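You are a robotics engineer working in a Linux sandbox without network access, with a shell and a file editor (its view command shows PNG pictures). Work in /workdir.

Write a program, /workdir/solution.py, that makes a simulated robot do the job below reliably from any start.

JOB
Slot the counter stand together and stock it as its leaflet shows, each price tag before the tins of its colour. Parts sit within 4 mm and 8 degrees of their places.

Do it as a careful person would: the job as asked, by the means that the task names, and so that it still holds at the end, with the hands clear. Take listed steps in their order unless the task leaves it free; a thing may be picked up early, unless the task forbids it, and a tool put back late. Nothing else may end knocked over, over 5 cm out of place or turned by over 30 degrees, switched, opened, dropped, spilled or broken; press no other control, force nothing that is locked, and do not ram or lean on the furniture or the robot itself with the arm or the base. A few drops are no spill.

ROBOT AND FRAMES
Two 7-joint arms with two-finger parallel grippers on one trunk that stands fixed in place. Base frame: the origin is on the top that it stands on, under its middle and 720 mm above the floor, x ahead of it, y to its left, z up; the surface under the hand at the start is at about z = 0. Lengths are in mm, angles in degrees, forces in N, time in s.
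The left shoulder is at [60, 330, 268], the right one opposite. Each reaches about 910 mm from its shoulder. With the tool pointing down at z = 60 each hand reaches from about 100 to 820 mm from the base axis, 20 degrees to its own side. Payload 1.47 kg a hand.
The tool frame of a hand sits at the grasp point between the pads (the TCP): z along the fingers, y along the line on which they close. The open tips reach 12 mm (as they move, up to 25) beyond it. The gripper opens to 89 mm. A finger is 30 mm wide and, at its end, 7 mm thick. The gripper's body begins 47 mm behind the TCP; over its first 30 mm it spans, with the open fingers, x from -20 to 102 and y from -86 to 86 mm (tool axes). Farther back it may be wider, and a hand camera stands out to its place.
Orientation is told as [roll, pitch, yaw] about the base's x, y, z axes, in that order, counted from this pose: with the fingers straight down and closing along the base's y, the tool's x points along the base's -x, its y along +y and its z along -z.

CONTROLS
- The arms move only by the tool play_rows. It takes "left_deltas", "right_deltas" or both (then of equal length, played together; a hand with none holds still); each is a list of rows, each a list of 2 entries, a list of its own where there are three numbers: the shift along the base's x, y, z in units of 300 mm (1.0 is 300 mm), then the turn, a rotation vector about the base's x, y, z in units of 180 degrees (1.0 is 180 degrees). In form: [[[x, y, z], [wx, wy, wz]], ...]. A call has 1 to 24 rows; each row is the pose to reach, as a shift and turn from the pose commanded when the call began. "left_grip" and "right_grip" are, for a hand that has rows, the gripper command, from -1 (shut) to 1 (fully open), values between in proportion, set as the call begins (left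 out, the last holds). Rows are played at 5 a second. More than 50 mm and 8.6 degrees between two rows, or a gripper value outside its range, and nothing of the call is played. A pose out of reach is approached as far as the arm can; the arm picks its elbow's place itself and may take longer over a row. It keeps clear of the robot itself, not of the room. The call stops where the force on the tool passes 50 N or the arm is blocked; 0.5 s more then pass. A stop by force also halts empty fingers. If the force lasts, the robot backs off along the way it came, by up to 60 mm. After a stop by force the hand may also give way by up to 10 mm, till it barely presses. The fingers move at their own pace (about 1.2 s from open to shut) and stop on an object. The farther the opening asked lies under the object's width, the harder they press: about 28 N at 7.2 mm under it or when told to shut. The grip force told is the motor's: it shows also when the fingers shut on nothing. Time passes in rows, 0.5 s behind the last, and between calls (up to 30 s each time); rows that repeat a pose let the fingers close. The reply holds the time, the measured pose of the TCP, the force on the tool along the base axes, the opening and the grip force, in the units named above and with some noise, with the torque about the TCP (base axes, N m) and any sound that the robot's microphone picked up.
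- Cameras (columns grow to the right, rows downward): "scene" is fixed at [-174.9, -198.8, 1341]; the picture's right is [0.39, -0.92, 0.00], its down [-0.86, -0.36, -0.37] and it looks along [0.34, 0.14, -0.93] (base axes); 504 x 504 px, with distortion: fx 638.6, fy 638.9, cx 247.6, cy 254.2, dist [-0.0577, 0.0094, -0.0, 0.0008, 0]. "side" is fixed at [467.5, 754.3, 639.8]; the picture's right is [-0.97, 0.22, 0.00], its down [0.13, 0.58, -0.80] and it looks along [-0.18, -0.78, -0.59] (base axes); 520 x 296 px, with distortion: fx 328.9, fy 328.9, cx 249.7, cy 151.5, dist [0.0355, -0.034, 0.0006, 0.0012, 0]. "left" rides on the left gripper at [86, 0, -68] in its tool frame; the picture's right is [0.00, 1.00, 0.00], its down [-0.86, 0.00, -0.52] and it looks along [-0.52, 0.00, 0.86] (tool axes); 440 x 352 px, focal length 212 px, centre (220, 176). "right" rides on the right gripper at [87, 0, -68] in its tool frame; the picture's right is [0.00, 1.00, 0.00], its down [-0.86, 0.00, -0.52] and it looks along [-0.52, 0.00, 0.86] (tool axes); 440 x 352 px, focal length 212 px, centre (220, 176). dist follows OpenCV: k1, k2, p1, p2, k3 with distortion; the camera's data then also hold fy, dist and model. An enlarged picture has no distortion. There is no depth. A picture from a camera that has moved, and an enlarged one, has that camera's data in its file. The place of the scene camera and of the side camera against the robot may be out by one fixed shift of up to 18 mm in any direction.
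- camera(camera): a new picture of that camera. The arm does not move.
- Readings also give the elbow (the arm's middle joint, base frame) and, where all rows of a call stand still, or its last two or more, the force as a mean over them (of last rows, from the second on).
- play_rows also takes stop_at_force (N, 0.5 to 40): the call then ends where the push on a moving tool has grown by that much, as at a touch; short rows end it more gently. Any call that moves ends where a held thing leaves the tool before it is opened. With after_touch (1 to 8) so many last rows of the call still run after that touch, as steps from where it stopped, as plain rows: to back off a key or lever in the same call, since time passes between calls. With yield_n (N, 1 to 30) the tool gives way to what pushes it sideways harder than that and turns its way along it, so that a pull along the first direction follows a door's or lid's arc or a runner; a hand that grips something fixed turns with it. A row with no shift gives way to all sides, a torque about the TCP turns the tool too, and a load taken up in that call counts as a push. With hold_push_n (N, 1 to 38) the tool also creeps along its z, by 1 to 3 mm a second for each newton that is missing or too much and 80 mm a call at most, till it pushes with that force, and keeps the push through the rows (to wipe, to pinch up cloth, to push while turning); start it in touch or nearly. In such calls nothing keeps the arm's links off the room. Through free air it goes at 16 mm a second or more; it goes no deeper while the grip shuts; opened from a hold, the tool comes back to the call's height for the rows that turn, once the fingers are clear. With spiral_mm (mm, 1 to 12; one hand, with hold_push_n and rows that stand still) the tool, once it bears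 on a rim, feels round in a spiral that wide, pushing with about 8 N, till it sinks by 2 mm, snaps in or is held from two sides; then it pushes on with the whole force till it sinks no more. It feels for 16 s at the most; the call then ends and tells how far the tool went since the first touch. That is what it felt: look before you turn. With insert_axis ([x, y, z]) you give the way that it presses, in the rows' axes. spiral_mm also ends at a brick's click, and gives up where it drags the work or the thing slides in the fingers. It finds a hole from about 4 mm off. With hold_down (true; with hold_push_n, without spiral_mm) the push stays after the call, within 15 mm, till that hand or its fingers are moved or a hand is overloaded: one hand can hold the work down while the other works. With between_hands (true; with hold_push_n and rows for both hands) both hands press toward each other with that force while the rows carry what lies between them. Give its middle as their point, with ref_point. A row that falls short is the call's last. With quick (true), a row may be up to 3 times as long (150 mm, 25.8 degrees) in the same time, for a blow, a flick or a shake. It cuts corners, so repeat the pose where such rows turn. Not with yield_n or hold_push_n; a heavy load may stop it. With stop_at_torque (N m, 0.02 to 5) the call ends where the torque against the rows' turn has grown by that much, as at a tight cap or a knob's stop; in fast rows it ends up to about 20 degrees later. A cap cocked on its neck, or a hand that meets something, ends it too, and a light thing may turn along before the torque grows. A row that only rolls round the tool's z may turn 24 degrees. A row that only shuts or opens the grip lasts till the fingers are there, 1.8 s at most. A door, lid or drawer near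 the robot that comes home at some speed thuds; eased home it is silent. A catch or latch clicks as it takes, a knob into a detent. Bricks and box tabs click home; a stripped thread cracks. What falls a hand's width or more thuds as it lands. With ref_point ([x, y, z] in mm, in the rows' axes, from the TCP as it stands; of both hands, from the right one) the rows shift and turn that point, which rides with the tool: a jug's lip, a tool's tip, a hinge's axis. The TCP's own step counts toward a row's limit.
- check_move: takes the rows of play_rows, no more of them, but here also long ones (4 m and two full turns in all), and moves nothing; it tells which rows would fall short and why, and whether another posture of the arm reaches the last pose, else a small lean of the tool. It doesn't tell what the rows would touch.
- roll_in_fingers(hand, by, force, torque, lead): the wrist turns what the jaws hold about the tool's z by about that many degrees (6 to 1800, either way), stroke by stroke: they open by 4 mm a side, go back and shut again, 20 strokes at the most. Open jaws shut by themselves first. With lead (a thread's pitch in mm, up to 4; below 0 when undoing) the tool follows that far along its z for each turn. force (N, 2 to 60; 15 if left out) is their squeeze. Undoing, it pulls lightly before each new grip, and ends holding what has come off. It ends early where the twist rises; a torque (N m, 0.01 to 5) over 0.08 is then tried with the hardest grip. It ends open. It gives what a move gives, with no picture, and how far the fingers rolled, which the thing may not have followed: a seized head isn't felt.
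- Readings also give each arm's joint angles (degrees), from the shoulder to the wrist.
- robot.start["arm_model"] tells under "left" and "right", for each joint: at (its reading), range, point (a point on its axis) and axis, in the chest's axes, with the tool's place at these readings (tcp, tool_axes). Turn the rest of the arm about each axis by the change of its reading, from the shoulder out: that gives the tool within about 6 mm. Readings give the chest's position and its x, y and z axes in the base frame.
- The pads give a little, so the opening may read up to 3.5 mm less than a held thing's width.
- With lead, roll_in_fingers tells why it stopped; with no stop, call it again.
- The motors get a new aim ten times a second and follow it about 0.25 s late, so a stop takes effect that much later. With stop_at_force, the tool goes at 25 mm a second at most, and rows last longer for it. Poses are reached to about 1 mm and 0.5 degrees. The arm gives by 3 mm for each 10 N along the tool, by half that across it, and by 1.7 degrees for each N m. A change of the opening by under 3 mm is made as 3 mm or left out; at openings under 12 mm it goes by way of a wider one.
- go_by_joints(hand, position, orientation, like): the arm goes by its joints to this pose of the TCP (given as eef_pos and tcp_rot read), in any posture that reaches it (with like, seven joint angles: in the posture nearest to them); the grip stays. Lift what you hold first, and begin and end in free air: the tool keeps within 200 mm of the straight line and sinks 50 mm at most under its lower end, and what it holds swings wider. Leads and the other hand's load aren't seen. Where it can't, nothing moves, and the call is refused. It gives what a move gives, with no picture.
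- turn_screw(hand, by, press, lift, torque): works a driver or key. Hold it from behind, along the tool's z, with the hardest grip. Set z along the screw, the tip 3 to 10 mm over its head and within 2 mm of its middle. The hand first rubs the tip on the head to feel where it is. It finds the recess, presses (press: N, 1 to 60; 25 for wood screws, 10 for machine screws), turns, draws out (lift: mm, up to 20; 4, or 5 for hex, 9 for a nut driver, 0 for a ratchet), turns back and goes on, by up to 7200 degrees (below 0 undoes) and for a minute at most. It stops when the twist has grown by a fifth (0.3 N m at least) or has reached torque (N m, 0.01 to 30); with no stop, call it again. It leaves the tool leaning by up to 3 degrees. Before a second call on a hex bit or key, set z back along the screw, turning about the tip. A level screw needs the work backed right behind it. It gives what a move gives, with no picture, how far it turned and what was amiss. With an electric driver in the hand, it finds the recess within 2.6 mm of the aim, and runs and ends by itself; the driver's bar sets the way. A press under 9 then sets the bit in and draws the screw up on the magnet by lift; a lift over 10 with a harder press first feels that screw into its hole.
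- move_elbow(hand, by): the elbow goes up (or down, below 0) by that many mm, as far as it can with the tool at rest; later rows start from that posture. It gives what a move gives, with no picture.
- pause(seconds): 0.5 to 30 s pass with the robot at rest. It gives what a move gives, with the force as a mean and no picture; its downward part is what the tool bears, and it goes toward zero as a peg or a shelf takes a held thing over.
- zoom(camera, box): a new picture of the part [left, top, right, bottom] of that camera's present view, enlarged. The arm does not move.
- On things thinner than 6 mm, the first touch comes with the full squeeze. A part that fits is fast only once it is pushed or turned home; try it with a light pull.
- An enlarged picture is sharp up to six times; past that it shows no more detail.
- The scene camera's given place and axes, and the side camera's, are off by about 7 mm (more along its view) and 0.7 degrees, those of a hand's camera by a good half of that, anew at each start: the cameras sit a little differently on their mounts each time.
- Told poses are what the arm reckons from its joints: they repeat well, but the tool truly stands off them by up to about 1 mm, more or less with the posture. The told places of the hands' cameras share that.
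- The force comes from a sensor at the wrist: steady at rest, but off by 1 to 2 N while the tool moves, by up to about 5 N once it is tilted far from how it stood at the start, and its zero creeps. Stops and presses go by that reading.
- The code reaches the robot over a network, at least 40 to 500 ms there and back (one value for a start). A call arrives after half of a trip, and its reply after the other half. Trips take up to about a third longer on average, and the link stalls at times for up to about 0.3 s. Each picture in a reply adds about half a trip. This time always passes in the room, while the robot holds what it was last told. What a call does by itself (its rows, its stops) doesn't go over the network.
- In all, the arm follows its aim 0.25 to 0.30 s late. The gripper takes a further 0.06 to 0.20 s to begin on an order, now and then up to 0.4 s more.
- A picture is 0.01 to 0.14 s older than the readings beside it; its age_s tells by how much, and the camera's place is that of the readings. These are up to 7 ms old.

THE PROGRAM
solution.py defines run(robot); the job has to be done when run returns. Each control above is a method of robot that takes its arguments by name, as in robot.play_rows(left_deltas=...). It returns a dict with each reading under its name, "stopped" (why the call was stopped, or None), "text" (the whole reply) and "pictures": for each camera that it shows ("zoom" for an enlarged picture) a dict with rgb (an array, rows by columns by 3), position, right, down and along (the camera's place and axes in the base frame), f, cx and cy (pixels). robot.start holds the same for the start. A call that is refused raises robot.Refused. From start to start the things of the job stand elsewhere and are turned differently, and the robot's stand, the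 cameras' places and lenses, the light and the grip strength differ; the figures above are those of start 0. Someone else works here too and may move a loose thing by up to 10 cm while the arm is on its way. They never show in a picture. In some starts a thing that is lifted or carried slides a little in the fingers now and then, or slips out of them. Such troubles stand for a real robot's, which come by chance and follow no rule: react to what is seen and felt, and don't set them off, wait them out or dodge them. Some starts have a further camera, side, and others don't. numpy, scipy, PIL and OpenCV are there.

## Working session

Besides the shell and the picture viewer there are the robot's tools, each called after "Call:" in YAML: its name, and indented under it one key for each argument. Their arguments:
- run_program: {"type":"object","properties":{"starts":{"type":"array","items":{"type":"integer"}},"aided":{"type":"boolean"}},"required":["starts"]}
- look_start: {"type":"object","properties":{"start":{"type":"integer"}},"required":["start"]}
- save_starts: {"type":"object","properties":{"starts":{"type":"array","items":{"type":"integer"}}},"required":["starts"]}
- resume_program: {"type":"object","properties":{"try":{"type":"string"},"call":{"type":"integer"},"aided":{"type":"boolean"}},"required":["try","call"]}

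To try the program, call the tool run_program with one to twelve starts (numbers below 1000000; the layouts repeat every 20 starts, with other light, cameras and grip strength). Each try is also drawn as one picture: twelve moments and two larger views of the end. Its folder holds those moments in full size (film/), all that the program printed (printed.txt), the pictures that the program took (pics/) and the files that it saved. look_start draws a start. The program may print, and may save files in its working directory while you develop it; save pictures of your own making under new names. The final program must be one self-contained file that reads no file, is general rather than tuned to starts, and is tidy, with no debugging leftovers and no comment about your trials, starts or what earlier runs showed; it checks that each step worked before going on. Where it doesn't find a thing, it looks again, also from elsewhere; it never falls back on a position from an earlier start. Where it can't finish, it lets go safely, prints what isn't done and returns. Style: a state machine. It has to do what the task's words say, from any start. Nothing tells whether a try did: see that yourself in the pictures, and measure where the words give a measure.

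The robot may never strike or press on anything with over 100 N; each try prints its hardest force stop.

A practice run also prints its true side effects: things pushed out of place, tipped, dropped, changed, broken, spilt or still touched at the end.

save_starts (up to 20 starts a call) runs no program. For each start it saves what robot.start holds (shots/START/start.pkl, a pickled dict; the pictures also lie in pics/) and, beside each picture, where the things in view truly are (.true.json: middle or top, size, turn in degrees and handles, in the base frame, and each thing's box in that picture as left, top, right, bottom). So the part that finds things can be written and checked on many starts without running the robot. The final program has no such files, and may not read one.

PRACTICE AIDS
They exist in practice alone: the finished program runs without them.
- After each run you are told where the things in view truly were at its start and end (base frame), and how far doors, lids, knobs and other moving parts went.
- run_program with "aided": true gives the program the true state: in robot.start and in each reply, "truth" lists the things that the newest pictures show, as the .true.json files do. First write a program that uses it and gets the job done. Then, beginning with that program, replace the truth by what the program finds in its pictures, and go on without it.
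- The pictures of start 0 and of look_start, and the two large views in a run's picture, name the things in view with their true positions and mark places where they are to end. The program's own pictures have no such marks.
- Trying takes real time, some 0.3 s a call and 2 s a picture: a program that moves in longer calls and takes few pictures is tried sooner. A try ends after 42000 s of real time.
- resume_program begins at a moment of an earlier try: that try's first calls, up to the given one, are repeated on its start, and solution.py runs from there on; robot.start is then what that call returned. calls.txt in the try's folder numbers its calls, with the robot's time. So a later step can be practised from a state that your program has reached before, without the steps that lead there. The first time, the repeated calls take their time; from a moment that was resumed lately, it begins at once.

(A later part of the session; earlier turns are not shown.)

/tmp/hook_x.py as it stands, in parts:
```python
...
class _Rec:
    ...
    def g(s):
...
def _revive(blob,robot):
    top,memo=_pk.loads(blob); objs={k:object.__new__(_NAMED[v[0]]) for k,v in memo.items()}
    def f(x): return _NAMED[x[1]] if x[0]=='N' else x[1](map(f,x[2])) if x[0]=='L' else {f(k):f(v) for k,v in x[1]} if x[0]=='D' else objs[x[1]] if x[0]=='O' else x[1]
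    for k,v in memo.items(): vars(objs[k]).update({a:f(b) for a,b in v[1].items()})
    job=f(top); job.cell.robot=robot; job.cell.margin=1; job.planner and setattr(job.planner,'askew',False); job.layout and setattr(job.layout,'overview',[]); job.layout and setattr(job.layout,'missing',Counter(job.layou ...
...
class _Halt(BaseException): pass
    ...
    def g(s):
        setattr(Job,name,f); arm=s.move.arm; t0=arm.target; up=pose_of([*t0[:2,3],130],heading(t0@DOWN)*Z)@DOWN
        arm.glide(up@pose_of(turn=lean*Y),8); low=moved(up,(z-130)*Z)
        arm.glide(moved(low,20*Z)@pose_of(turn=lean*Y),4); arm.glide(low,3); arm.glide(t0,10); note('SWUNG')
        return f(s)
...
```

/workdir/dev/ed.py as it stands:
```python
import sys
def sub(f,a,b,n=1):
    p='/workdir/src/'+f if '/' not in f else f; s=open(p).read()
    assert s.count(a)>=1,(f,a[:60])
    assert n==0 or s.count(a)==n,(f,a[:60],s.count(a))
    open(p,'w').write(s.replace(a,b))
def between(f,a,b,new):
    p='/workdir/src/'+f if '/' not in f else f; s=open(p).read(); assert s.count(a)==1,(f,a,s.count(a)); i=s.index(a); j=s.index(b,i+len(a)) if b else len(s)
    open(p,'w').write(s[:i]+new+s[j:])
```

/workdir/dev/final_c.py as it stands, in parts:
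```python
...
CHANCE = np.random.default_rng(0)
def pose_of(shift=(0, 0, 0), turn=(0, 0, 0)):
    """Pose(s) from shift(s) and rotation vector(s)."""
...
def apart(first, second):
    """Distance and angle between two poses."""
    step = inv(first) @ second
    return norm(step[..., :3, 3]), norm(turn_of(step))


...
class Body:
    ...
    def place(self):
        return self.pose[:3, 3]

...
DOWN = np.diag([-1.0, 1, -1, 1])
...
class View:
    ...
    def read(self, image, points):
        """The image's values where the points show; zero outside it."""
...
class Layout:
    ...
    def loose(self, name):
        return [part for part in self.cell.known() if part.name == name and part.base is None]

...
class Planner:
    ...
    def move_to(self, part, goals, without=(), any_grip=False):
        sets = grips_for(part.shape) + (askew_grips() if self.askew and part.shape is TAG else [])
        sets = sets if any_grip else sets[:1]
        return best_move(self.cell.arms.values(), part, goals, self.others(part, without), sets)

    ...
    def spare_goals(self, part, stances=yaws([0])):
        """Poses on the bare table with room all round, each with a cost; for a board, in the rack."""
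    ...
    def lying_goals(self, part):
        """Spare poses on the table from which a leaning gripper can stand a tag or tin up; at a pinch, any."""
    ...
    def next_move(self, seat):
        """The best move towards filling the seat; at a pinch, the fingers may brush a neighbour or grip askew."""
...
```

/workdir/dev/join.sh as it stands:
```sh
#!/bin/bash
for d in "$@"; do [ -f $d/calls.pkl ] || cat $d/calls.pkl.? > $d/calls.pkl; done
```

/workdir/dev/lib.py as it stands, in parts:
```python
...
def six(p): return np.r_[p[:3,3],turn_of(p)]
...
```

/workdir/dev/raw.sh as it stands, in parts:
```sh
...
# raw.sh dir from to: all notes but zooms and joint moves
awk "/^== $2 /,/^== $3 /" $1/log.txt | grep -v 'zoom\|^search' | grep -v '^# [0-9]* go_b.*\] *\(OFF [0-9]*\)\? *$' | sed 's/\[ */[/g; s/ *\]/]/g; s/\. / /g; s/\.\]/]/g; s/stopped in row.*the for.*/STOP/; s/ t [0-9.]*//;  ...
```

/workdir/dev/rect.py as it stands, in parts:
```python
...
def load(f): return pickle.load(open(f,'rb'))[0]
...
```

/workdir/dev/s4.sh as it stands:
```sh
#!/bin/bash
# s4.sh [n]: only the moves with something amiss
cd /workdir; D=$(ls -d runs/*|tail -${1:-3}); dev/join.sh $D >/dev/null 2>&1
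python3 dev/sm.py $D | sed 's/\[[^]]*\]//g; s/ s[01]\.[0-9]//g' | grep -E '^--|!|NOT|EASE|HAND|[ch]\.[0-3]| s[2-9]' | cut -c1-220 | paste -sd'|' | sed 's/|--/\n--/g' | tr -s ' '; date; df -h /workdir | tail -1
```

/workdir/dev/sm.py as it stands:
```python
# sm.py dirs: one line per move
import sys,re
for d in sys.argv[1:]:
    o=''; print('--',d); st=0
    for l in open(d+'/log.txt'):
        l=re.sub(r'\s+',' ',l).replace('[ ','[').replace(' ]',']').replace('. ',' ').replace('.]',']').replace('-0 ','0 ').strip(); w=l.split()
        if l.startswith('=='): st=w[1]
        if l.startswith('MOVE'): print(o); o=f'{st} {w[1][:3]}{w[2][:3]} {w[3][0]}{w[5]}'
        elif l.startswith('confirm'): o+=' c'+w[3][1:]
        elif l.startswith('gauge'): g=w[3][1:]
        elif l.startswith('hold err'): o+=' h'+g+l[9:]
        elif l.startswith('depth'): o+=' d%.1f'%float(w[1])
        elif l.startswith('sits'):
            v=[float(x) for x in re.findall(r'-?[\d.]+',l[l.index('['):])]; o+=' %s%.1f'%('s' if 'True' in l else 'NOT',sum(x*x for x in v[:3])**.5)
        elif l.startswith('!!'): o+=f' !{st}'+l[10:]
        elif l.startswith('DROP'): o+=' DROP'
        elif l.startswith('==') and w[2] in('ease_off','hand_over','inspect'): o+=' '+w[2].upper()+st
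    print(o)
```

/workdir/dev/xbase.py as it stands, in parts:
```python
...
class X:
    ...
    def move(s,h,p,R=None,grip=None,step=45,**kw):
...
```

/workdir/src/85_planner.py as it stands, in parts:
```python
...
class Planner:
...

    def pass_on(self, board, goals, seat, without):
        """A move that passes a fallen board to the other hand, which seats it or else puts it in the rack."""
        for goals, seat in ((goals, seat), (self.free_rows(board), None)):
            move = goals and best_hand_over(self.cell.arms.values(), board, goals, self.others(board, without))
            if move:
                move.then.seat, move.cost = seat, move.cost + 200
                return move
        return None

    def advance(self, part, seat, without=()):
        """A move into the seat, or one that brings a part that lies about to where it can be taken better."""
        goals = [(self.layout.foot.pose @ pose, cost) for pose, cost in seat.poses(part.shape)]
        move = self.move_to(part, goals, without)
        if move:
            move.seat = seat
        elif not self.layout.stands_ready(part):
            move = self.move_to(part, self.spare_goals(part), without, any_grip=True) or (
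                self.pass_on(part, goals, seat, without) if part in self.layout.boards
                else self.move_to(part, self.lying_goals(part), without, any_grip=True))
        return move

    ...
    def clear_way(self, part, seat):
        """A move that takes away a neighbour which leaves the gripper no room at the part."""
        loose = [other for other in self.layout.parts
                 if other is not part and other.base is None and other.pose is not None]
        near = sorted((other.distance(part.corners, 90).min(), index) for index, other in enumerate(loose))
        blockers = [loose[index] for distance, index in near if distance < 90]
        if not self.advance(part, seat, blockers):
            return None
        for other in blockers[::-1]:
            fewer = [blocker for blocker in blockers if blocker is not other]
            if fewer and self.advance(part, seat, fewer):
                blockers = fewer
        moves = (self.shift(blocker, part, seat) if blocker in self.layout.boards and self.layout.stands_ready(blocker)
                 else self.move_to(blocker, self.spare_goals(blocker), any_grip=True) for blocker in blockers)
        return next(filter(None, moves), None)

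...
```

Call:
run_program:
  starts: [510,502]

```text
start 510: the program ran to its end; ended at 3331 s after 2115 calls; force stops 0; side effects: none; picture: runs/076_start510/film.png
truly, at the start (base frame, mm): stand foot middle [352.0, 2.0, 27.0], turned -180.0 degrees; sloping side board middle [315.0, 290.0, 65.0], turned -90.0 degrees; sloping side board middle [359.0, 290.0, 65.0], turned -90.0 degrees; low front board middle [227.0, 290.0, 28.0], turned -90.0 degrees; middle board middle [271.0, 290.0, 32.0], turned -90.0 degrees; header board middle [403.0, 290.0, 86.0], turned -90.0 degrees; strawberry price tag middle [204.0, -291.0, 18.0], turned 91.0 degrees; strawberry wafer tin middle [287.0, -280.0, 52.0], turned -90.0 degrees; strawberry wafer tin middle [362.0, -356.0, 52.0], turned -90.0 degrees; pandan price tag middle [306.0, -137.0, 5.0], turned 174.0 degrees; pandan wafer tin middle [287.0, -356.0, 52.0], turned -90.0 degrees; pandan wafer tin middle [362.0, -204.0, 52.0], turned -90.0 degrees; vanilla price tag middle [238.0, -292.0, 18.0], turned 91.0 degrees; vanilla wafer tin middle [287.0, -204.0, 52.0], turned -90.0 degrees; vanilla wafer tin middle [362.0, -280.0, 52.0], turned -90.0 degrees; strawberry wafer multipack middle [501.0, -406.0, 257.0], turned 87.0 degrees
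truly, at the end (base frame, mm): stand foot middle [352.0, 2.0, 27.0], turned -180.0 degrees; sloping side board middle [456.0, 2.0, 69.0], turned -90.0 degrees; sloping side board middle [246.0, 2.0, 69.0], turned -90.0 degrees; low front board middle [351.0, 68.0, 48.0], turned 180.0 degrees; middle board middle [351.0, 2.0, 74.0], turned -180.0 degrees; header board middle [350.0, -64.0, 138.0], turned 180.0 degrees; strawberry price tag middle [415.0, 68.0, 60.0], turned 0.0 degrees; strawberry wafer tin middle [413.0, -31.0, 93.0], turned 163.0 degrees; strawberry wafer tin middle [414.0, 34.0, 60.0], turned -157.0 degrees; pandan price tag middle [352.0, 68.0, 60.0], turned 0.0 degrees; pandan wafer tin middle [352.0, -31.0, 93.0], turned 144.0 degrees; pandan wafer tin middle [352.0, 35.0, 60.0], turned -144.0 degrees; vanilla price tag middle [290.0, 68.0, 60.0], turned 180.0 degrees; vanilla wafer tin middle [289.0, -32.0, 93.0], turned -180.0 degrees; vanilla wafer tin middle [290.0, 35.0, 60.0], turned -163.0 degrees; strawberry wafer multipack middle [501.0, -406.0, 257.0], turned 87.0 degrees
truly, parts that move: left full carton flap turns from 0 (shut) to 190 (open) degrees: 243 at the start, 243 to 243 on the way, 243 at the end; cardboard liner flap turns from 0 (shut) to 93 (open) degrees: 93 at the start, 93 to 93 on the way, 93 at the end
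Setback: the side board slipped out of the fingers.
Setback: the header board did not go home.
Setback: the left hand met something.
The stand is built and stocked.

start 502: the program ran to its end; ended at 1975 s after 1311 calls; force stops 0; side effects: none; picture: runs/076_start502/film.png
truly, at the start (base frame, mm): stand foot middle [221.0, 92.0, 27.0], turned -30.0 degrees; sloping side board middle [266.0, 401.0, 65.0], turned -91.0 degrees; sloping side board middle [310.0, 401.0, 65.0], turned -91.0 degrees; low front board middle [178.0, 403.0, 28.0], turned -91.0 degrees; middle board middle [222.0, 402.0, 32.0], turned -91.0 degrees; header board middle [354.0, 400.0, 86.0], turned -91.0 degrees; strawberry price tag middle [170.0, -256.0, 26.0], turned -90.0 degrees; strawberry wafer tin middle [237.0, -180.0, 52.0], turned -90.0 degrees; strawberry wafer tin middle [312.0, -256.0, 52.0], turned -90.0 degrees; pandan price tag middle [170.0, -104.0, 26.0], turned -90.0 degrees; pandan wafer tin middle [237.0, -256.0, 52.0], turned -90.0 degrees; pandan wafer tin middle [312.0, -104.0, 52.0], turned -90.0 degrees; vanilla price tag middle [170.0, -180.0, 26.0], turned -90.0 degrees; vanilla wafer tin middle [237.0, -104.0, 52.0], turned -90.0 degrees; vanilla wafer tin middle [312.0, -180.0, 52.0], turned -90.0 degrees; strawberry wafer multipack middle [459.0, -305.0, 257.0], turned 84.0 degrees
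truly, at the end (base frame, mm): stand foot middle [221.0, 92.0, 27.0], turned -30.0 degrees; sloping side board middle [130.0, 145.0, 69.0], turned 60.0 degrees; sloping side board middle [311.0, 39.0, 69.0], turned 60.0 degrees; low front board middle [188.0, 35.0, 48.0], turned 150.0 degrees; middle board middle [221.0, 92.0, 74.0], turned 150.0 degrees; header board middle [254.0, 149.0, 138.0], turned -30.0 degrees; strawberry price tag middle [134.0, 67.0, 60.0], turned -30.0 degrees; strawberry wafer tin middle [184.0, 153.0, 93.0], turned -32.0 degrees; strawberry wafer tin middle [152.0, 94.0, 60.0], turned 6.0 degrees; pandan price tag middle [187.0, 36.0, 60.0], turned -31.0 degrees; pandan wafer tin middle [205.0, 63.0, 60.0], turned -12.0 degrees; pandan wafer tin middle [237.0, 120.0, 93.0], turned -31.0 degrees; vanilla price tag middle [241.0, 4.0, 60.0], turned -30.0 degrees; vanilla wafer tin middle [291.0, 90.0, 93.0], turned -31.0 degrees; vanilla wafer tin middle [257.0, 32.0, 60.0], turned -31.0 degrees; left full carton flap middle [184.0, -605.0, 402.0], turned to 243.0 degrees (shut 0.0, open 190.0)
truly, parts that move: cardboard liner flap turns from 0 (shut) to 93 (open) degrees: 93 at the start, 93 to 93 on the way, 93 at the end; left full carton flap turns from 0 (shut) to 190 (open) degrees: 243 at the start, 243 to 243 on the way, 243 at the end
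The stand is built and stocked.
```

```bash
cd /workdir && dev/s4.sh 2; grep "^MOVE\|SETBACK" runs/076_start510/log.txt | sed 's/\.[0-9]*//g; s/  */ /g' | cut -c1-150 | head -32; cat runs/074_start510/pics/$(ls runs/074_start510/pics | grep json | tail -1) | tr -d ' \n' | cut -c1-500
```

```text
-- runs/076_start502|100 pantin r77 c.73 h.37 d0.1
-- runs/076_start510|19 sidboa r50 c.63 !22 the side board slipped out of the fingers INSPECT24|34 heaboa l25 c.58 h.58 EASE_OFF40 h.50 EASE_OFF43 h.50 EASE_OFF46 h.52 EASE_OFF49 h.50 EASE_OFF52 h.51 d24.5 EASE_OFF56 !56 the header board did not go home NOT24.8 INSPECT60 NOT6.6 NOT5.4 NOT6.7 NOT5.6|69 sidboa l37 c.74 !71 the left hand met something INSPECT73|210 vantin l81 c.51 h.35 d-1.2
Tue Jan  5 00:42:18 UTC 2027
/dev/vda        252G  9.0G   73G  12% /
MOVE side board left cost 28 [315 290 65 -0 0 -90 ] -> side board grip [ 11 0 20 0 0 -180 ]
MOVE header board left cost 76 [403 290 86 0 0 -90 ] -> [403 397 86 0 0 -90 ] grip [ 0 0 64 0 0 -180 ]
MOVE side board right cost 50 [359 290 65 -0 0 -90] -> side board grip [ 41 0 40 0 0 -180 ]
!! SETBACK the side board slipped out of the fingers
MOVE side board left cost 43 [359 281 65 0 0 -90 ] -> side board grip [ 41 0 33 0 0 -180 ]
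MOVE header board left cost 25 [405 401 85 1 -0 -89] -> header board grip [ 0 0 64 0 0 0 ]
!! SETBACK the header board did not go home
MOVE side board left cost 37 [457 -1 74 -0 3 -90 ] -> side board grip [ 11 0 17 0 -10 0 ]
MOVE side board left cost 37 [247 -1 73 -0 3 -89] -> side board grip [ 11 0 17 0 -10 0 ]
!! SETBACK the left hand met something
MOVE side board right cost 36 [246 -1 73 0 2 -89] -> side board grip [ 11 0 17 0 -10 0 ]
MOVE header board right cost 25 [353 -70 161 2 0 179] -> header board grip [ 0 0 64 0 0 0 ]
MOVE header board right cost 25 [ 352 -63 138 2 -0 -180 ] -> header board grip [ 0 0 64 0 0 0 ]
MOVE middle board right cost 36 [271 290 32 -0 -0 -90 ] -> middle board grip [ 0 0 25 0 0 0 ]
MOVE front board right cost 62 [227 290 28 -0 -0 -90 ] -> front board grip [15 0 28 0 0 0 ]
MOVE strawberry tin right cost 38 [ 287 -279 52 0 -0 -90 ] -> [ 280 -510 47 0 0 -90 ] grip [ 0 0 40 0 0 0 ]
MOVE strawberry tag left cost 63 [ 203 -290 17 0 0 -88] -> [ 130 -105 13 0 0 -142] grip [ -0 -6 20 0 -15 -90 ]
MOVE strawberry tag left cost 29 [ 129 -106 12 -0 -0 -143] -> strawberry tag grip [ 0 0 16 0 0 -180 ]
MOVE vanilla tin right cost 40 [ 287 -203 52 0 -0 -90 ] -> [ 130 -105 47 0 0 -90 ] grip [ 0 0 32 0 0 72 ]
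MOVE pandan tag left cost 141 [ 306 -136 4 -90 -0 -6] -> [130 105 5 -90 0 -60] grip [ -0 -23 12 -180 -80 -90 ]
MOVE pandan tag right cost 109 [131 105 4 -90 -0 -60] -> [ 130 105 13 0 0 -114] grip [ -0 -21 20 0 -30 90 ]
MOVE pandan tag right cost 29 [ 130 104 12 0 0 -115 ] -> pandan tag grip [ 0 0 16 0 0 0 ]
MOVE pandan tin right cost 44 [ 287 -355 52 -0 -0 -90 ] -> [ 160 -540 47 0 0 -90 ] grip [ 7 9 32 0 0 54 ]
MOVE vanilla tag left cost 68 [ 238 -291 17 0 -0 91 ] -> [130 105 13 0 0 91 ] grip [ -0 -9 18 0 15 -90 ]
MOVE vanilla tag right cost 30 [130 104 13 -0 0 90] -> vanilla tag grip [ 0 0 16 0 0 -180 ]
MOVE strawberry tin right cost 66 [ 279 -509 46 0 -0 -90 ] -> strawberry tin grip [ 0 -0 39 0 18 -72 ]
MOVE pandan tin right cost 81 [ 159 -540 47 0 -0 -90 ] -> pandan tin grip [ -0 0 36 0 9 -54 ]
MOVE vanilla tin left cost 81 [ 130 -104 46 0 0 -90 ] -> vanilla tin grip [ 0 0 36 0 9 -90 ]
MOVE strawberry tin left cost 83 [ 362 -355 52 0 0 -90 ] -> strawberry tin grip [ -1 -4 44 0 -36 72 ]
MOVE pandan tin right cost 83 [ 362 -203 52 0 -0 -90 ] -> pandan tin grip [ 0 0 36 0 -9 54 ]
MOVE vanilla tin right cost 97 [ 362 -279 52 0 -0 -90 ] -> vanilla tin grip [ -0 -2 44 0 -18 72 ]
{"position":[115.0,66.4,217.5],"right":[0.8654,0.4339,-0.2508],"down":[0.4823,-0.5853,0.6518],"along":[0.1359,-0.685,-0.7157],"f":1167.0,"cx":258.2,"cy":301.2,"age_s":0.112}
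```

View /workdir/runs/074_start510/film.png

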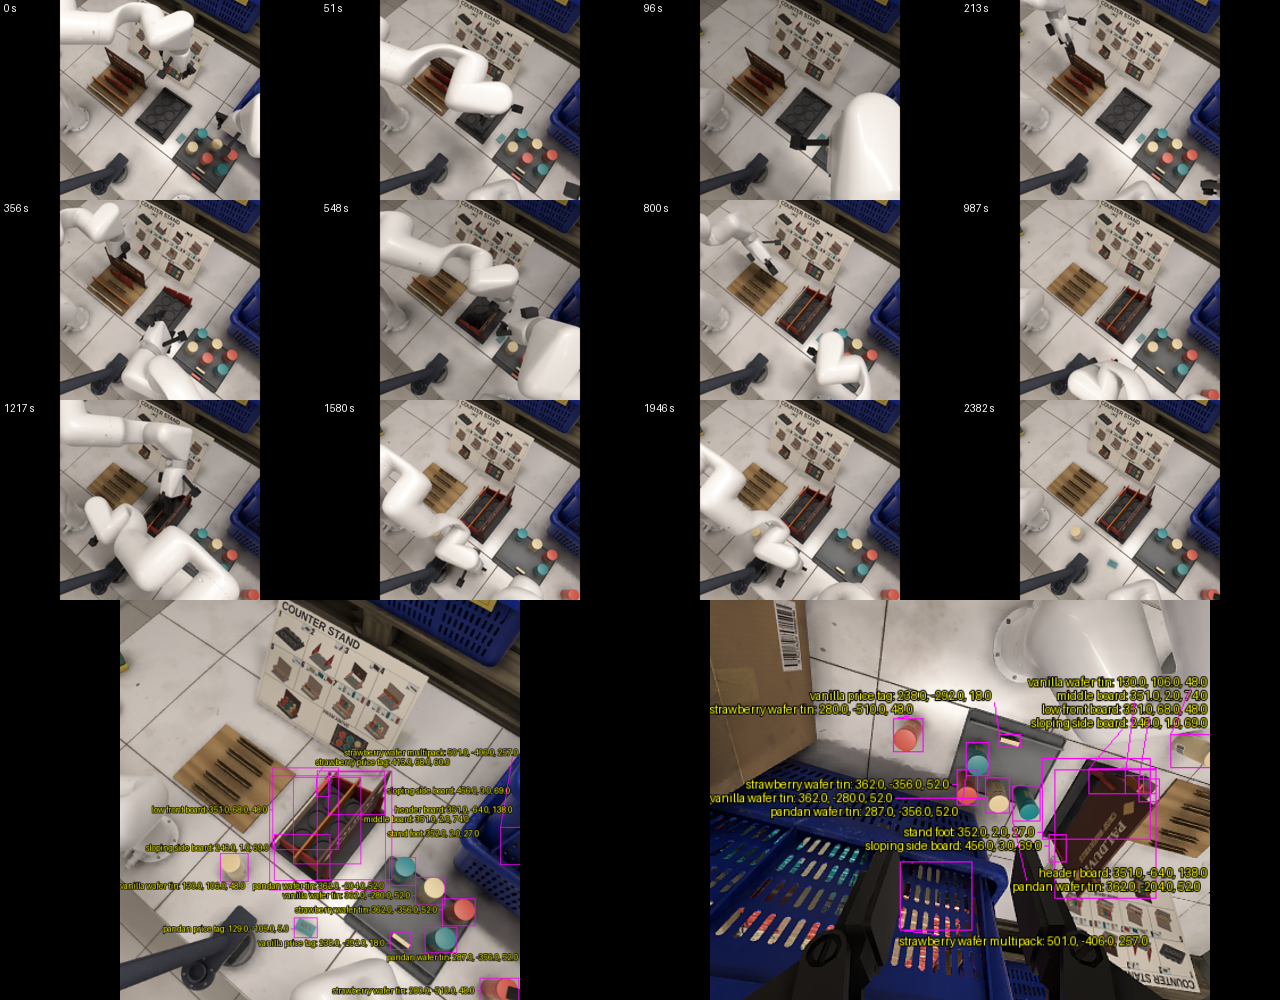

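```bash
cd /workdir && awk '$2>1300{k=substr($4,1,2); if(k=="pa")next; if(k!=p){ if(p)printf "%s%d ",p,n; if(k=="pl")printf "[%d@%d]",$1,$2; n=0}; p=k;n++}' runs/074_start510/calls.txt | cut -c1-1500; echo; cat src/70_grips.py | sed -n 1,150p
```

```text
go2 zo1 go6 zo1 [856@1323]pl1 go8 zo2 [869@1340]pl5 go9 [883@1363]pl4 zo1 [889@1377]pl1 go20 zo1 go9 zo1 go28 zo2 [955@1466]pl5 go3 [963@1482]pl4 zo1 go6 zo1 go17 zo1 go21 zo2 [1021@1559]pl5 go4 [1030@1576]pl4 zo1 go25 zo1 go6 zo1 go16 zo2 [1091@1661]pl5 go3 [1099@1677]pl4 zo1 go6 zo1 go13 zo1 go20 zo2 [1152@1751]pl5 go4 [1161@1768]pl4 zo1 go24 zo1 go7 zo1 go28 zo2 [1234@1871]pl5 go3 [1242@1886]pl4 zo1 go6 zo1 go5 zo1 go2 zo2 [1269@1929]pl5 go4 [1278@1946]pl4 zo1 go3 zo1 go26 zo1 go28 zo2 [1349@2043]pl5 go4 [1358@2059]pl4 zo1 go7 zo1 go22 zo1 go27 zo2 [1428@2150]pl5 go4 [1437@2167]pl4 zo1 go24 zo1 go7 zo1 go17 zo2 [1499@2258]pl5 go3 [1507@2273]pl4 zo1 go7 zo1 go9 zo1 go11 zo2 [1548@2331]pl5 go4 [1557@2348]pl4 zo1 

# ------------------------------------------------------------------- grips

MOST_LEAN = 66  # of the fingers, unless one is above the other
PASSING_WAY = 90  # from how far a hand comes straight up to a part that the other holds out


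@dataclass
class Grips:
    """Ways to hold a shape: tool poses in its frame, its width between the pads, and costs."""
    poses: np.ndarray
    width: float
    play: float  # by how much the fingers stand wider before and after
    costs: np.ndarray

    @property
    def gap(self):
        return self.width + self.play


def grips_on(corners, frames, play, anchor, leans, offsets, depths, least_area):
    """Grips on a convex block, with the pads across the y axis of each of the frames."""
    corners = apply(inv(frames[0]), corners)
    width, outline = np.ptp(corners[:, 1]), ConvexHull(corners[:, ::2]).equations
    face = grid(*(np.arange(low + 0.5, high) for low, high in zip(corners.min(0)[::2], corners.max(0)[::2])))
    face = np.insert(face[(face @ outline[:, :2].T + outline[:, 2] < 0).all(-1)], 1, 0, axis=1)
    poses, costs = [], []
    for lean, offset in itertools.product(leans, offsets):
        tool = pose_of(anchor, lean * Y) @ pose_of(offset * X) @ DOWN
        local = apply(inv(tool), face)
        under_pad = np.abs(local[:, 0]) < 14
        for depth in depths if under_pad.any() else ():
            tip = local[under_pad, 2].min() + depth
            touched = face[under_pad & (local[:, 2] < tip - 1)]
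            if len(touched) >= least_area:
                lever = abs(touched[:, 0].mean() - face[:, 0].mean())
                poses.append(tool @ pose_of((tip - tip_reach(width)) * Z))
                costs.append(0.5 * lever + 0.25 * abs(lean) + 40 * least_area / len(touched))
    poses = frames[:, None, None] @ np.array(poses) @ yaws([0, 180])[:, None]
    return Grips(poses.reshape(-1, 4, 4), width, play, np.tile(costs, 2 * len(frames)))


def edge_grips(shape):
    """Sets of grips across the upper and lower edges of a board that lies flat; for a side, towards its low end."""
    blocks = [grid((x - 30, x), (-2.5, 2.5), (SIDE.low[2], side_rim(x))) for x in (-12, -31, -50)]
    return [grips_on(corners, pose_of(corners.mean(0), np.outer((90, -90), X)), 10, 0 * Z, [0],
                     [0] if shape is SIDE else span(80, 20), (3.3, 7, 12), 70)
            for corners in (blocks if shape is SIDE else [shape.corners])]


@lru_cache(maxsize=None)
def grips_for(shape):
    """The grips in which a part can be seated, then sets that serve only to pick it up, the better ones first."""
    all_round = span(180, 15)[1:]
    if shape is TIN:
        across = yaws(np.arange(0, 180, 18))
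        return [grips_on(TIN.corners, across, 4, 38 * Z, span(54, 9), [0], (18, 24, 30, 36), 450),
                grips_on(TIN.corners, across, 8, 0 * Z, all_round, span(24, 12), (30, 38), 330),
                grips_on(TIN.corners, across, 6, 0 * Z, all_round, (-48, -36, 36, 48), (28, 36), 250)]
    if shape is TAG:
        leans = np.r_[span(60, 7.5), 112.5 + span(37.5, 12.5), span(37.5, 12.5) - 112.5]
        return [grips_on(TAG.corners, yaws([0]), 6, 8 * Z, span(50, 10), span(30, 6), (8, 12, 16, 21, 27), 110),
                grips_on(TAG.corners, yaws([90]), 6, 0 * Z, leans, span(20, 4), np.arange(7, 23, 1.5), 45),
                *(grips_on(TAG.corners, pose_of(turn=[turn]), 6, 0 * Z, all_round, span(28, 7), (6, 9, 14), 40)
                  for turn in (90 * X, 0 * X, 90 * Z))]
    anchor = (11, 0, side_rim(11) - 10) if shape is SIDE else (shape.high[2] - 10) * Z
    grips = [grips_on(shape.corners, yaws([0]), 8, anchor, span(50, 10), span(60, 15), (16, 22, 30, 37), 380),
             grips_on(shape.corners, yaws([0]), 10, 0 * Z, all_round, span(120, 20), (18, 28), 300)]
    return grips if shape is CROSS["header"] else grips + edge_grips(shape)


@lru_cache(maxsize=None)
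def askew_grips():
    """Sets of grips on a tag with the fingers wider and a little out of true; the tag lines up as they shut."""
    turns = pose_of(17 * Z, np.delete(grid(span(16, 16), [0], span(20, 20)), 4, axis=0)) @ pose_of(-14 * Z)
    sets = []
    for grips in grips_for(TAG)[2:]:
        some = thinned(len(grips.costs), 700)
        poses = paired(grips.poses[some], turns)
        points = apply(inv(poses), TAG.feelers)
        reached = (np.abs(points[..., 0]) < 13) & (points[..., 2] < tip_reach(grips.width) - 4)
        both = np.all([(reached & (side * points[..., 1] > 0.4 * grips.width)).any(-1) for side in (-1, 1)], 0)
        sets.append(Grips(poses[both], grips.width, grips.play + 12, np.repeat(grips.costs[some], len(turns))[both]))
    return sets


@dataclass
class Move:
    """How a part gets to a goal: by which arm and in which grip."""
    cost: float
    part: Body
    goal: np.ndarray
    arm: Arm
    grip: np.ndarray
    width: float
    play: float
    seat: Seat = None  # none where the part is only put aside
    shifts: bool = False  # whether it stays in its row of the rack
    drags: bool = False  # whether it is not gripped, but drawn along under the fingertips
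    then: object = None  # the other arm's Move, where the part is only held out to it


def way_up(tools):
    """The steepest direction along the pads; the more level these are, the more it leads back along the fingers."""
    across = tools[..., :3, 1]
    return unit(Z - across * across[..., 2:] - 0.4 * across[..., 2:] ** 8 * tools[..., :3, 2])


def clear_height(shape, pose, bodies):
    """How far the shape has to be lifted from the pose to have room all round."""
    heights = np.arange(55, 240, 15)
    rooms = room_for(apply(moved(pose, np.outer(heights, Z)), shape.feelers), 0, bodies)
    return heights[rooms < 20].max(initial=heights[0] - 15) + 15


def handicaps(arm, tools, gap, height, bodies):
    """What it costs to come down by `height` to each tool pose with that opening; inf if it can't be done."""
    _, firsts, repeats = np.unique(tools.reshape(-1, 16).round(1) + 0.0, axis=0,
                                   return_index=True, return_inverse=True)
    tools = tools[firsts]
    leans = angle(tools[:, :3, 2], -Z)
    lowest = apply(tools, fingers(round(gap)).corners)[..., 2].min(-1)
    costs = np.where((leans < MOST_LEAN + 35 * tools[:, 2, 1] ** 8) & (lowest > 1.5), 0.2 * leans, np.inf)
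    for spot in arm.sore_spots:
        costs += np.clip(60 - np.add(*apart(spot, tools)), 0, 45)
    tightness = np.zeros(len(tools))
    for lift in (0, height, height / 2):
        left = np.flatnonzero(costs < np.inf)
        if len(left):
            joints = posture(arm.hand, moved(tools[left], lift * way_up(tools[left])))
            costs[left[np.isnan(joints[:, 0])]] = np.inf
            left, joints = left[costs[left] < np.inf], joints[costs[left] < np.inf]
        for first in range(0, len(left), 200):
            some, postures = left[first:first + 200], joints[first:first + 200]
            others = np.max([arm.elbow_room(postures, rest) for rest in arm.other.rests()[2:]], 0)
            links = np.minimum(arm.link_room(postures, bodies), others) - 4
            hand = hand_room(link_poses(arm.hand, postures)[-1], gap, bodies, 8) - arm.cell.margin
            costs[some] += np.where((links > 0) & (hand > 0), 20 * np.clip(1 - links / 30, 0, 1) ** 2, np.inf)
            tightness[some] = np.clip(1 - hand / 5, tightness[some], 1)
    return (costs + 40 * tightness**2)[repeats.ravel()]


def best_move(arms, part, goals, bodies, sets):
    """The cheapest Move of the part to one of the goals (pose, cost) among the other bodies, or None."""
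    best = Move(np.inf, *[None] * 6)
    for (rank, grips), arm in itertools.product(enumerate(sets), arms if goals else ()):
        if rank > 1 and best.arm:
            break
        poses, extras = (np.array(column) for column in zip(*goals))
        lift, drop = (clear_height(part.shape, pose, bodies) for pose in (part.pose, poses[0]))
        picks = np.full(len(grips.costs), np.inf)
```

```bash
cd /workdir && sed -n 150,175p src/70_grips.py; grep -B6 "^MOVE pandan tag right" runs/076_start510/log.txt | grep "^==" | head -1; grep -n "^== .* choose\|^MOVE" runs/076_start510/log.txt | grep -B1 "MOVE pandan tag" | cut -c1-60; cat > /tmp/p.py <<'EOF'
exec(open('/workdir/dev/rv.py').read()); _ECHO=False
J=pickle.load(open('/workdir/runs/076_start510/jobs.pkl','rb'))
def setup(s):
    job=_revive(J[s][2],None); L=job.layout; tag=L.loose('pandan tag')[0]
    tin=min(L.loose('vanilla tin'),key=lambda t:t.place[0]); tin.pose=pose_of((130,106,47.5),-90*Z)
    return job,tag,next(x for x in job.seats if x.part is None)
if __name__=='__main__':
  job,tag,seat=setup(int(sys.argv[1])); P=job.planner
  print(six(tag.pose), sorted({tuple(g[0][:2,3].astype(int).tolist()) for g in P.spare_goals(tag)}))
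  for k in range(6):
    t=time.time(); m=P.next_move(seat); print(m.part.name,m.arm.hand,int(m.cost),six(m.goal).round(),six(m.grip@DOWN).round(),int(time.time()-t),'s',flush=True); m.part.pose=m.goal
    if m.seat: break
EOF
```

```text
        picks = np.full(len(grips.costs), np.inf)
        apt = np.flatnonzero(angle(poses[:, None, 2, :3], -grips.poses[:, :3, 2]).min(0) < MOST_LEAN)
        picks[apt] = grips.costs[apt] + handicaps(arm, part.pose @ grips.poses[apt], grips.gap, lift, [*bodies, part])
        apt = np.flatnonzero(picks < np.inf)
        for some in np.array_split(apt, len(apt) // 200 + 1) if grips.play > 10 else ():
            picks[some[hand_room(part.pose @ grips.poses[some], grips.width, bodies, 8) < 0.5]] = np.inf
        bounds = (extras[:, None] + picks).ravel()
        for pairs in np.array_split(np.argsort(bounds), len(bounds) // 400 + 1):
            pairs = pairs[bounds[pairs] < best.cost]
            if not len(pairs):
                break
            ends, holds = poses[pairs // len(picks)], grips.poses[pairs % len(picks)]
            costs = bounds[pairs] + handicaps(arm, ends @ holds, grips.gap, drop, bodies)
            pair = costs.argmin()
            if costs[pair] < best.cost:
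                best = Move(costs[pair], part, ends[pair], arm, holds[pair], grips.width, grips.play)
    return best if best.arm else None


def meeting(give, bodies):
    """The best pose in the air for a part to pass from one hand to the other, or None."""
    take, turns = give.then, pose_of(turn=Rotation.random(2000, 0).as_rotvec(degrees=True))
    turns = turns[np.argsort(np.maximum((turns @ give.grip)[:, 2, 2], (turns @ take.grip)[:, 2, 2]))[:120]]
    poses = paired(pose_of(grid((250, 330), span(120, 120), (220, 320))), turns)
    rooms = room_for(apply(poses, give.part.shape.feelers[::4]), 0, bodies)
    costs, links = np.where(rooms > 35, 0.05 * poses[:, 2, 3], np.inf), []
1411:== 144 choose t 1828.60 
1433:MOVE pandan tag left cost 141 [ 306.4 -136.     4.6  -9
1476:== 151 choose t 1918.40 
1492:MOVE pandan tag right cost 109 [131.6 105.5   4.3 -90. 
1552:== 158 choose t 2011.10 
1575:MOVE pandan tag right cost 29 [ 130.8  104.9   12.9    
```

```bash
cd /workdir && timeout 560 python3 /tmp/p.py 145
```

```text
[ 306.36 -136.02    4.62  -90.17   -0.12   -6.3 ] [(130, -105), (160, -540), (220, 525), (310, 525), (490, -165)]
pandan tag left 146 [ 130. -105.    5.  -90.   -0.   95.] [  -0.  -23.   12. -180.  -80.  -90.] 1 s
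pandan tag left 109 [ 130. -105.    5.  -90.   -0. -133.] [ -0. -22.   1.   0.  88. -90.] 1 s
pandan tag left 113 [ 130. -105.    5.  -90.    0.  101.] [ -0. -22.   1.   0.  88. -90.] 0 s
pandan tag left 113 [ 130. -105.    5.  -90.    0. -133.] [ -0. -22.   1.   0.  88. -90.] 0 s
pandan tag left 113 [ 130. -105.    5.  -90.    0.  101.] [ -0. -22.   1.   0.  88. -90.] 0 s
pandan tag left 113 [ 130. -105.    5.  -90.    0. -133.] [ -0. -22.   1.   0.  88. -90.] 1 s
```

```bash
cd /workdir && cat > /tmp/p2.py <<'EOF'
__name__='x'; exec(open('/tmp/p.py').read())
job,tag,seat=setup(145); P=job.planner; cell=job.cell
m=P.next_move(seat); tag.pose=start=m.goal; print([float(z.high[2]) for z in cell.keep_out],[len(a.sore_spots) for a in cell.arms.values()])
G=sorted(P.lying_goals(tag),key=lambda g:g[1]); seen=set(); t=time.time()
for pose,cost in G:
    key=tuple(pose.round(1).ravel()+0.0)
    if key in seen: continue
    seen.add(key)
    if len(seen)>150 or time.time()-t>400: break
    tag.pose=start; to=P.move_to(tag,[(pose,0)],any_grip=True)
    tag.pose=pose; up=P.move_to(tag,P.spare_goals(tag),any_grip=True)
    if len(seen)<14 or up: print(pose[:2,3].astype(int),'top points to',int(np.degrees(np.arctan2(pose[1,2],pose[0,2]))),int(cost),to and to.arm.hand[0],up and (up.arm.hand[0],int(up.cost),up.goal[:2,3].astype(int).tolist()),end=' | ')
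print(len(seen),time.time()-t)
EOF
timeout 560 python3 /tmp/p2.py | sed 's/top points to//g; s/  */ /g' | tr -d "',"
```

```text
[1000.0] [1 0]
[ 130 -105] -43 37 l None | [ 130 -105] -174 48 None None | [ 160 -540] -174 52 r None | [ 160 -540] -169 57 r None | [205 525] 5 58 None (l 103 [205 525]) | [295 525] 5 59 None (l 103 [295 525]) | [295 525] -79 59 l (l 101 [295 525]) | [205 525] 167 59 l (l 105 [205 525]) | [205 525] -12 59 None (l 103 [205 525]) | [205 525] 23 59 None (l 104 [205 525]) | [205 525] -61 59 l (l 132 [385 525]) | [295 525] 167 60 l (l 101 [295 525]) | [295 525] -12 60 None (l 103 [295 525]) | [295 525] 23 60 None (l 104 [295 525]) | [295 525] -97 60 l (l 101 [295 525]) | [295 525] -61 60 l (l 101 [295 525]) | [205 525] -30 60 None (l 103 [205 525]) | [205 525] 41 60 None (l 105 [205 525]) | [205 525] 149 60 l (l 104 [205 525]) | [295 525] -30 61 None (l 101 [295 525]) | [295 525] 149 61 l (l 101 [295 525]) | [295 525] 41 61 None (l 105 [295 525]) | [295 525] -43 61 l (l 101 [295 525]) | [205 525] -25 61 l (l 103 [205 525]) | [205 525] -48 61 None (l 126 [385 525]) | [205 525] 59 61 None (l 105 [205 525]) | [205 525] 131 61 l (l 103 [205 525]) | [295 525] -25 62 l (l 103 [295 525]) | [295 525] -48 62 None (l 101 [295 525]) | [295 525] 131 62 l (l 102 [295 525]) | [295 525] 59 62 None (l 104 [295 525]) | [205 525] -7 62 l (l 103 [205 525]) | [205 525] 77 62 None (l 104 [205 525]) | [205 525] 113 62 l (l 103 [205 525]) | [295 525] -7 63 l (l 103 [295 525]) | [295 525] -66 63 None (l 101 [295 525]) | [295 525] 113 63 l (l 103 [295 525]) | [295 525] 77 63 None (l 103 [295 525]) | [205 525] 10 63 l (l 103 [205 525]) | [205 525] 95 63 None (l 103 [205 525]) | [205 525] 95 63 l (l 103 [205 525]) | [295 525] 10 64 l (l 103 [295 525]) | [295 525] -84 64 None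 (l 101 [295 525]) | [295 525] -84 64 l (l 101 [295 525]) | [295 525] 95 64 None (l 103 [295 525]) | [295 525] 95 64 l (l 103 [295 525]) | [205 525] 172 64 l (l 105 [205 525]) | [205 525] 28 64 l (l 104 [205 525]) | [205 525] 113 64 None (l 103 [205 525]) | [205 525] 77 64 l (l 104 [205 525]) | [295 525] 172 64 l (l 101 [295 525]) | [295 525] 28 64 l (l 104 [295 525]) | [295 525] 113 64 None (l 103 [295 525]) | [295 525] -66 64 l (l 101 [295 525]) | [295 525] 77 64 l (l 103 [295 525]) | [205 525] 154 65 l (l 104 [205 525]) | [205 525] 46 65 l (l 105 [205 525]) | [205 525] -48 65 l (l 126 [385 525]) | [205 525] 131 65 None (l 103 [205 525]) | [205 525] 59 65 l (l 105 [205 525]) | [295 525] 154 65 l (l 101 [295 525]) | [295 525] 46 65 l (l 104 [295 525]) | [295 525] 131 65 None (l 102 [295 525]) | [295 525] 59 65 l (l 104 [295 525]) | [295 525] -48 65 l (l 101 [295 525]) | [205 525] 136 65 l (l 103 [205 525]) | [205 525] 64 65 l (l 105 [205 525]) | [205 525] 149 65 None (l 104 [205 525]) | [205 525] 41 65 l (l 105 [205 525]) | [205 525] -30 65 l (l 103 [205 525]) | [295 525] 136 66 l (l 102 [295 525]) | [295 525] 64 66 l (l 103 [295 525]) | [295 525] 149 66 None (l 101 [295 525]) | [295 525] 41 66 l (l 105 [295 525]) | [295 525] -30 66 l (l 101 [295 525]) | [205 525] 118 66 l (l 103 [205 525]) | [205 525] 82 66 l (l 104 [205 525]) | [205 525] 167 66 None (l 105 [205 525]) | [205 525] 23 66 l (l 104 [205 525]) | [205 525] -12 66 l (l 103 [205 525]) | [295 525] 118 67 l (l 103 [295 525]) | [295 525] 82 67 l (l 103 [295 525]) | [295 525] 167 67 None (l 101 [295 525]) | [295 525] 23 67 l (l 104 [295 525]) | [295 525] -12 67 l (l 103 [295 525]) | [205 525] 100 67 l (l 103 [205 525]) | [205 525] 5 67 l (l 103 [205 525]) | [295 525] 100 68 l (l 103 [295 525]) | [295 525] 5 68 l (l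 103 [295 525]) | [145 -15] -84 84 None (l 132 [295 525]) | [145 -15] -84 84 l (l 132 [295 525]) | [ 130 -105] -30 88 None (l 156 [205 525]) | [ 130 -105] -30 93 l (l 156 [205 525]) | [ 130 -105] 59 150 None (l 167 [130 -105]) | [ 130 -105] 59 154 l (l 167 [130 -105]) | [205 525] -43 165 l (l 127 [385 525]) | [ 130 -105] -138 178 None (l 177 [130 -105]) | [145 -15] -66 188 None (l 211 [385 525]) | [145 -15] -66 189 l (l 211 [385 525]) | 151 63.38813138008118
```

```bash
cd /workdir && cat > /tmp/e7.py <<'EOF'
exec(open('/workdir/dev/ed.py').read())
sub('85_planner.py','''    def pass_on(self''','''    def stand_up(self, part, without=()):
        return self.move_to(part, self.spare_goals(part), without, any_grip=True)

    def lay_better(self, part, without):
        """A move that lays a tag or tin where it can be stood up next; at a pinch, somewhere by chance."""
        start, goals, others = part.pose, self.lying_goals(part), []
        while len(others) < 12 and (move := self.move_to(part, goals, without, any_grip=True)):
            part.pose = move.goal
            after = self.stand_up(part, without)
            part.pose = start
            if after:
                return move
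            others.append(move)
            goals = [goal for goal in goals if sum(apart(goal[0], move.goal)) > 20]
        return others[CHANCE.integers(len(others))] if others else None

    def pass_on(self''')
sub('85_planner.py','''            move = self.move_to(part, self.spare_goals(part), without, any_grip=True) or (
                self.pass_on(part, goals, seat, without) if part in self.layout.boards
                else self.move_to(part, self.lying_goals(part), without, any_grip=True))
''','''            move = self.stand_up(part, without) or (
                self.pass_on(part, goals, seat, without) if part in self.layout.boards
                else self.lay_better(part, without))
''')
sub('85_planner.py','''else self.move_to(blocker, self.spare_goals(blocker), any_grip=True) for''','''else self.stand_up(blocker) for''')
EOF
grep -q lay_better src/85_planner.py || python3 /tmp/e7.py; timeout 560 python3 /tmp/p.py 145; a=$(grep -n "^== 37 " runs/076_start510/log.txt | cut -d: -f1); b=$(grep -n "^== 58 " runs/076_start510/log.txt | cut -d: -f1); grep "^sits side" runs/076_start510/log.txt | head -4; sed -n "$a,${b}p" runs/076_start510/log.txt | grep -v "zoom\| go_b \|^==" | sed 's/gap \([0-9.]*\) \[[ 0-9-]*\]/\1/; s/  */ /g; s/stopped in row.*/STOP/; s/# [0-9]* play//' | cut -c1-110
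```

```text
[ 306.36 -136.02    4.62  -90.17   -0.12   -6.3 ] [(130, -105), (160, -540), (220, 525), (310, 525), (490, -165)]
pandan tag left 154 [310. 525.   5. -90.   0.  12.] [  -0.  -23.   12. -180.  -80.  -90.] 2 s
pandan tag left 103 [310. 525.  14.   0.   0.  12.] [ -0. -22.  17.   0.  45. -90.] 0 s
pandan tag left 29 [353.  68.  59.  -0.   0. 180.] [   0.    0.   17.    0.    0. -180.] 0 s
sits side board True [-0.   0.4 -0.3 -0.4 -0.   0.2]
sits side board True [ 0.1  0.4  0.  -0.3  0.   0.2]
sits side board True [-0.1  0.3 -0.3 -0.2 -0.  -0. ]
sits side board False [ 3.8  0.7  5.3 -0.6  3.8 -0.1]
 l t 634.30 [353. -64. 274.1] [ -0.1 -0.3 -179.6] F [ 0.9 0. -0.8] 4.80 
 gauge header board 0.58 2
hold err [ 1.9 -6. -7.2 -4.2 0.4 0. ]
 l t 654.00 [355.5 -68.9 275. ] [ 4.2 -0.1 -179.6] F [ 0.7 0.4 -0.8] 4.80 
 l t 658.10 [355. -69.1 241.3] [ 4.5 -0.3 -179.6] F [ 0.7 -0.4 0. ] 4.80 
 l t 659.60 [355.1 -65.8 236.9] [ 4.7 -0.3 -179.7] F [ 0.9 -0.8 0.2] 4.80 
 l t 661.30 [355.6 -65.9 235.6] [ 4.3 -0.4 -179.6] F [0.3 0. 1.1] 4.80 STOP
 l t 662.20 [355.4 -64.7 242.2] [ 3.9 -0.9 -179.5] F [ 1. 1. -2.8] 4.80 
 gauge header board 0.57 2
 gauge header board 0.50 2
hold err [ 2.3 -6.2 -7.7 -4.3 0.6 -0.1]
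 l t 672.10 [354.8 -68.3 242.7] [ 3.8 -0.6 -179.4] F [ 1.5 1.5 -1.7] 5.20 
 l t 673.00 [354.2 -69. 242.8] [ 4.1 -0.3 -179.6] F [0.7 0.6 0.7] 5.20 
 l t 674.70 [354.5 -66.1 236.9] [ 4.5 -0.4 -179.9] F [ 0.8 -1.3 0.3] 5.20 
 l t 676.50 [355.6 -65.8 235.4] [ 4.3 -0.4 -179.8] F [ 0.5 -0.4 0.8] 5.20 STOP
 l t 677.40 [354.6 -64.9 242.1] [ 3.9 -0.7 -179.5] F [ 1.1 0.7 -2. ] 4.80 
 gauge header board 0.57 2
 gauge header board 0.50 2
hold err [ 2.1 -6.3 -8. -4.3 0.6 -0. ]
 l t 687.70 [352.3 -68.4 241.6] [ 3.5 -0.2 -179.4] F [ 2.6 2. -1.8] 4.80 
 l t 688.60 [352.3 -68.4 241.6] [ 3.5 -0.2 -179.4] F [ 2.7 1.8 -1.8] 4.80 
 l t 690.20 [351.7 -66.8 238.1] [ 4.3 -0.2 -179.6] F [ 1.3 -1.4 1.4] 5.20 
 l t 692.30 [353.4 -65.7 235.2] [ 4.2 -0.6 -179.7] F [2.6 0. 1.3] 5.20 STOP
 l t 693.20 [352.2 -64.8 241.4] [ 3.8 -0.4 -179.3] F [ 3. 0.8 -3.5] 4.80 
 gauge header board 0.57 2
 gauge header board 0.52 2
hold err [ 2.5 -6.4 -7.9 -4.3 0.6 0. ]
 l t 703.50 [355.5 -69.9 242.5] [ 3.7 -0.7 -179.4] F [ 0.5 1.2 -1. ] 5.20 
 l t 704.40 [355.8 -69.1 241.7] [ 4.3 -0.7 -179.4] F [ 0.8 0.7 -0.4] 4.80 
 l t 705.90 [355.8 -67. 237.4] [ 4.9 -0.5 -179.8] F [ 0.6 -1.3 0.9] 5.20 
 l t 707.80 [357. -66.9 235.4] [ 5.1 -0.9 -179.8] F [-1. 2. 13.9] 5.20 
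 l t 708.90 [355.7 -66.1 242. ] [ 4.8 -1.1 -179.6] F [ 0.9 0.7 -2.9] 4.80 
 gauge header board 0.57 2
 gauge header board 0.50 2
hold err [ 1.6 -6.3 -7.8 -4.3 0.7 0. ]
 l t 718.90 [353. -71.5 242.7] [ 4.1 -0.5 -179.2] F [ 1.1 1.3 -1.1] 5.20 
 l t 719.80 [353. -71.3 242.6] [ 4.2 -0.5 -179.3] F [ 1. 1. -0.6] 5.20 
 l t 721.40 [353.1 -68.4 237.9] [ 4.9 -0.4 179.9] F [ 0.9 -1.4 1.2] 5.20 
 l t 723.30 [354.8 -67.7 235.2] [ 5.1 -0.9 -179.8] F [ 1.1 1.4 14. ] 5.20 
 l t 724.30 [353.7 -67. 241.6] [ 4.9 -1. -179.5] F [ 2.8 0.9 -3.5] 4.80 
 gauge header board 0.58 2
 gauge header board 0.51 2
hold err [ 2.1 -6.3 -7.5 -4.5 0.7 0.1]
 l t 734.00 [352.5 -68.2 242.1] [ 4.5 -0.6 -179.9] F [ 1. 1. -1.5] 5.20 
 l t 734.90 [352.8 -68.1 241.8] [ 4.6 -0.5 -179.9] F [ 0.8 0.8 -0.8] 5.20 
 l t 736.40 [352.8 -65.8 236.8] [ 5.1 -0.3 179.7] F [ 0.7 -1.4 0.7] 5.20 
 l t 738.40 [354.4 -65.7 234.6] [ 5.2 -0.8 179.8] F [ 1.3 1.5 13.9] 5.20 
 l t 740.40 [356.3 -66.9 234.3] [ 5.4 -0.1 -179.8] F [0. 1. 1.9] 4.80 STOP
 l t 743.20 [356.5 -68.8 234.1] [ 5.4 -0.1 -179.9] F [0.3 0.3 1.4] 4.80 STOP
depth 24.53
!! SETBACK the header board did not go home
```

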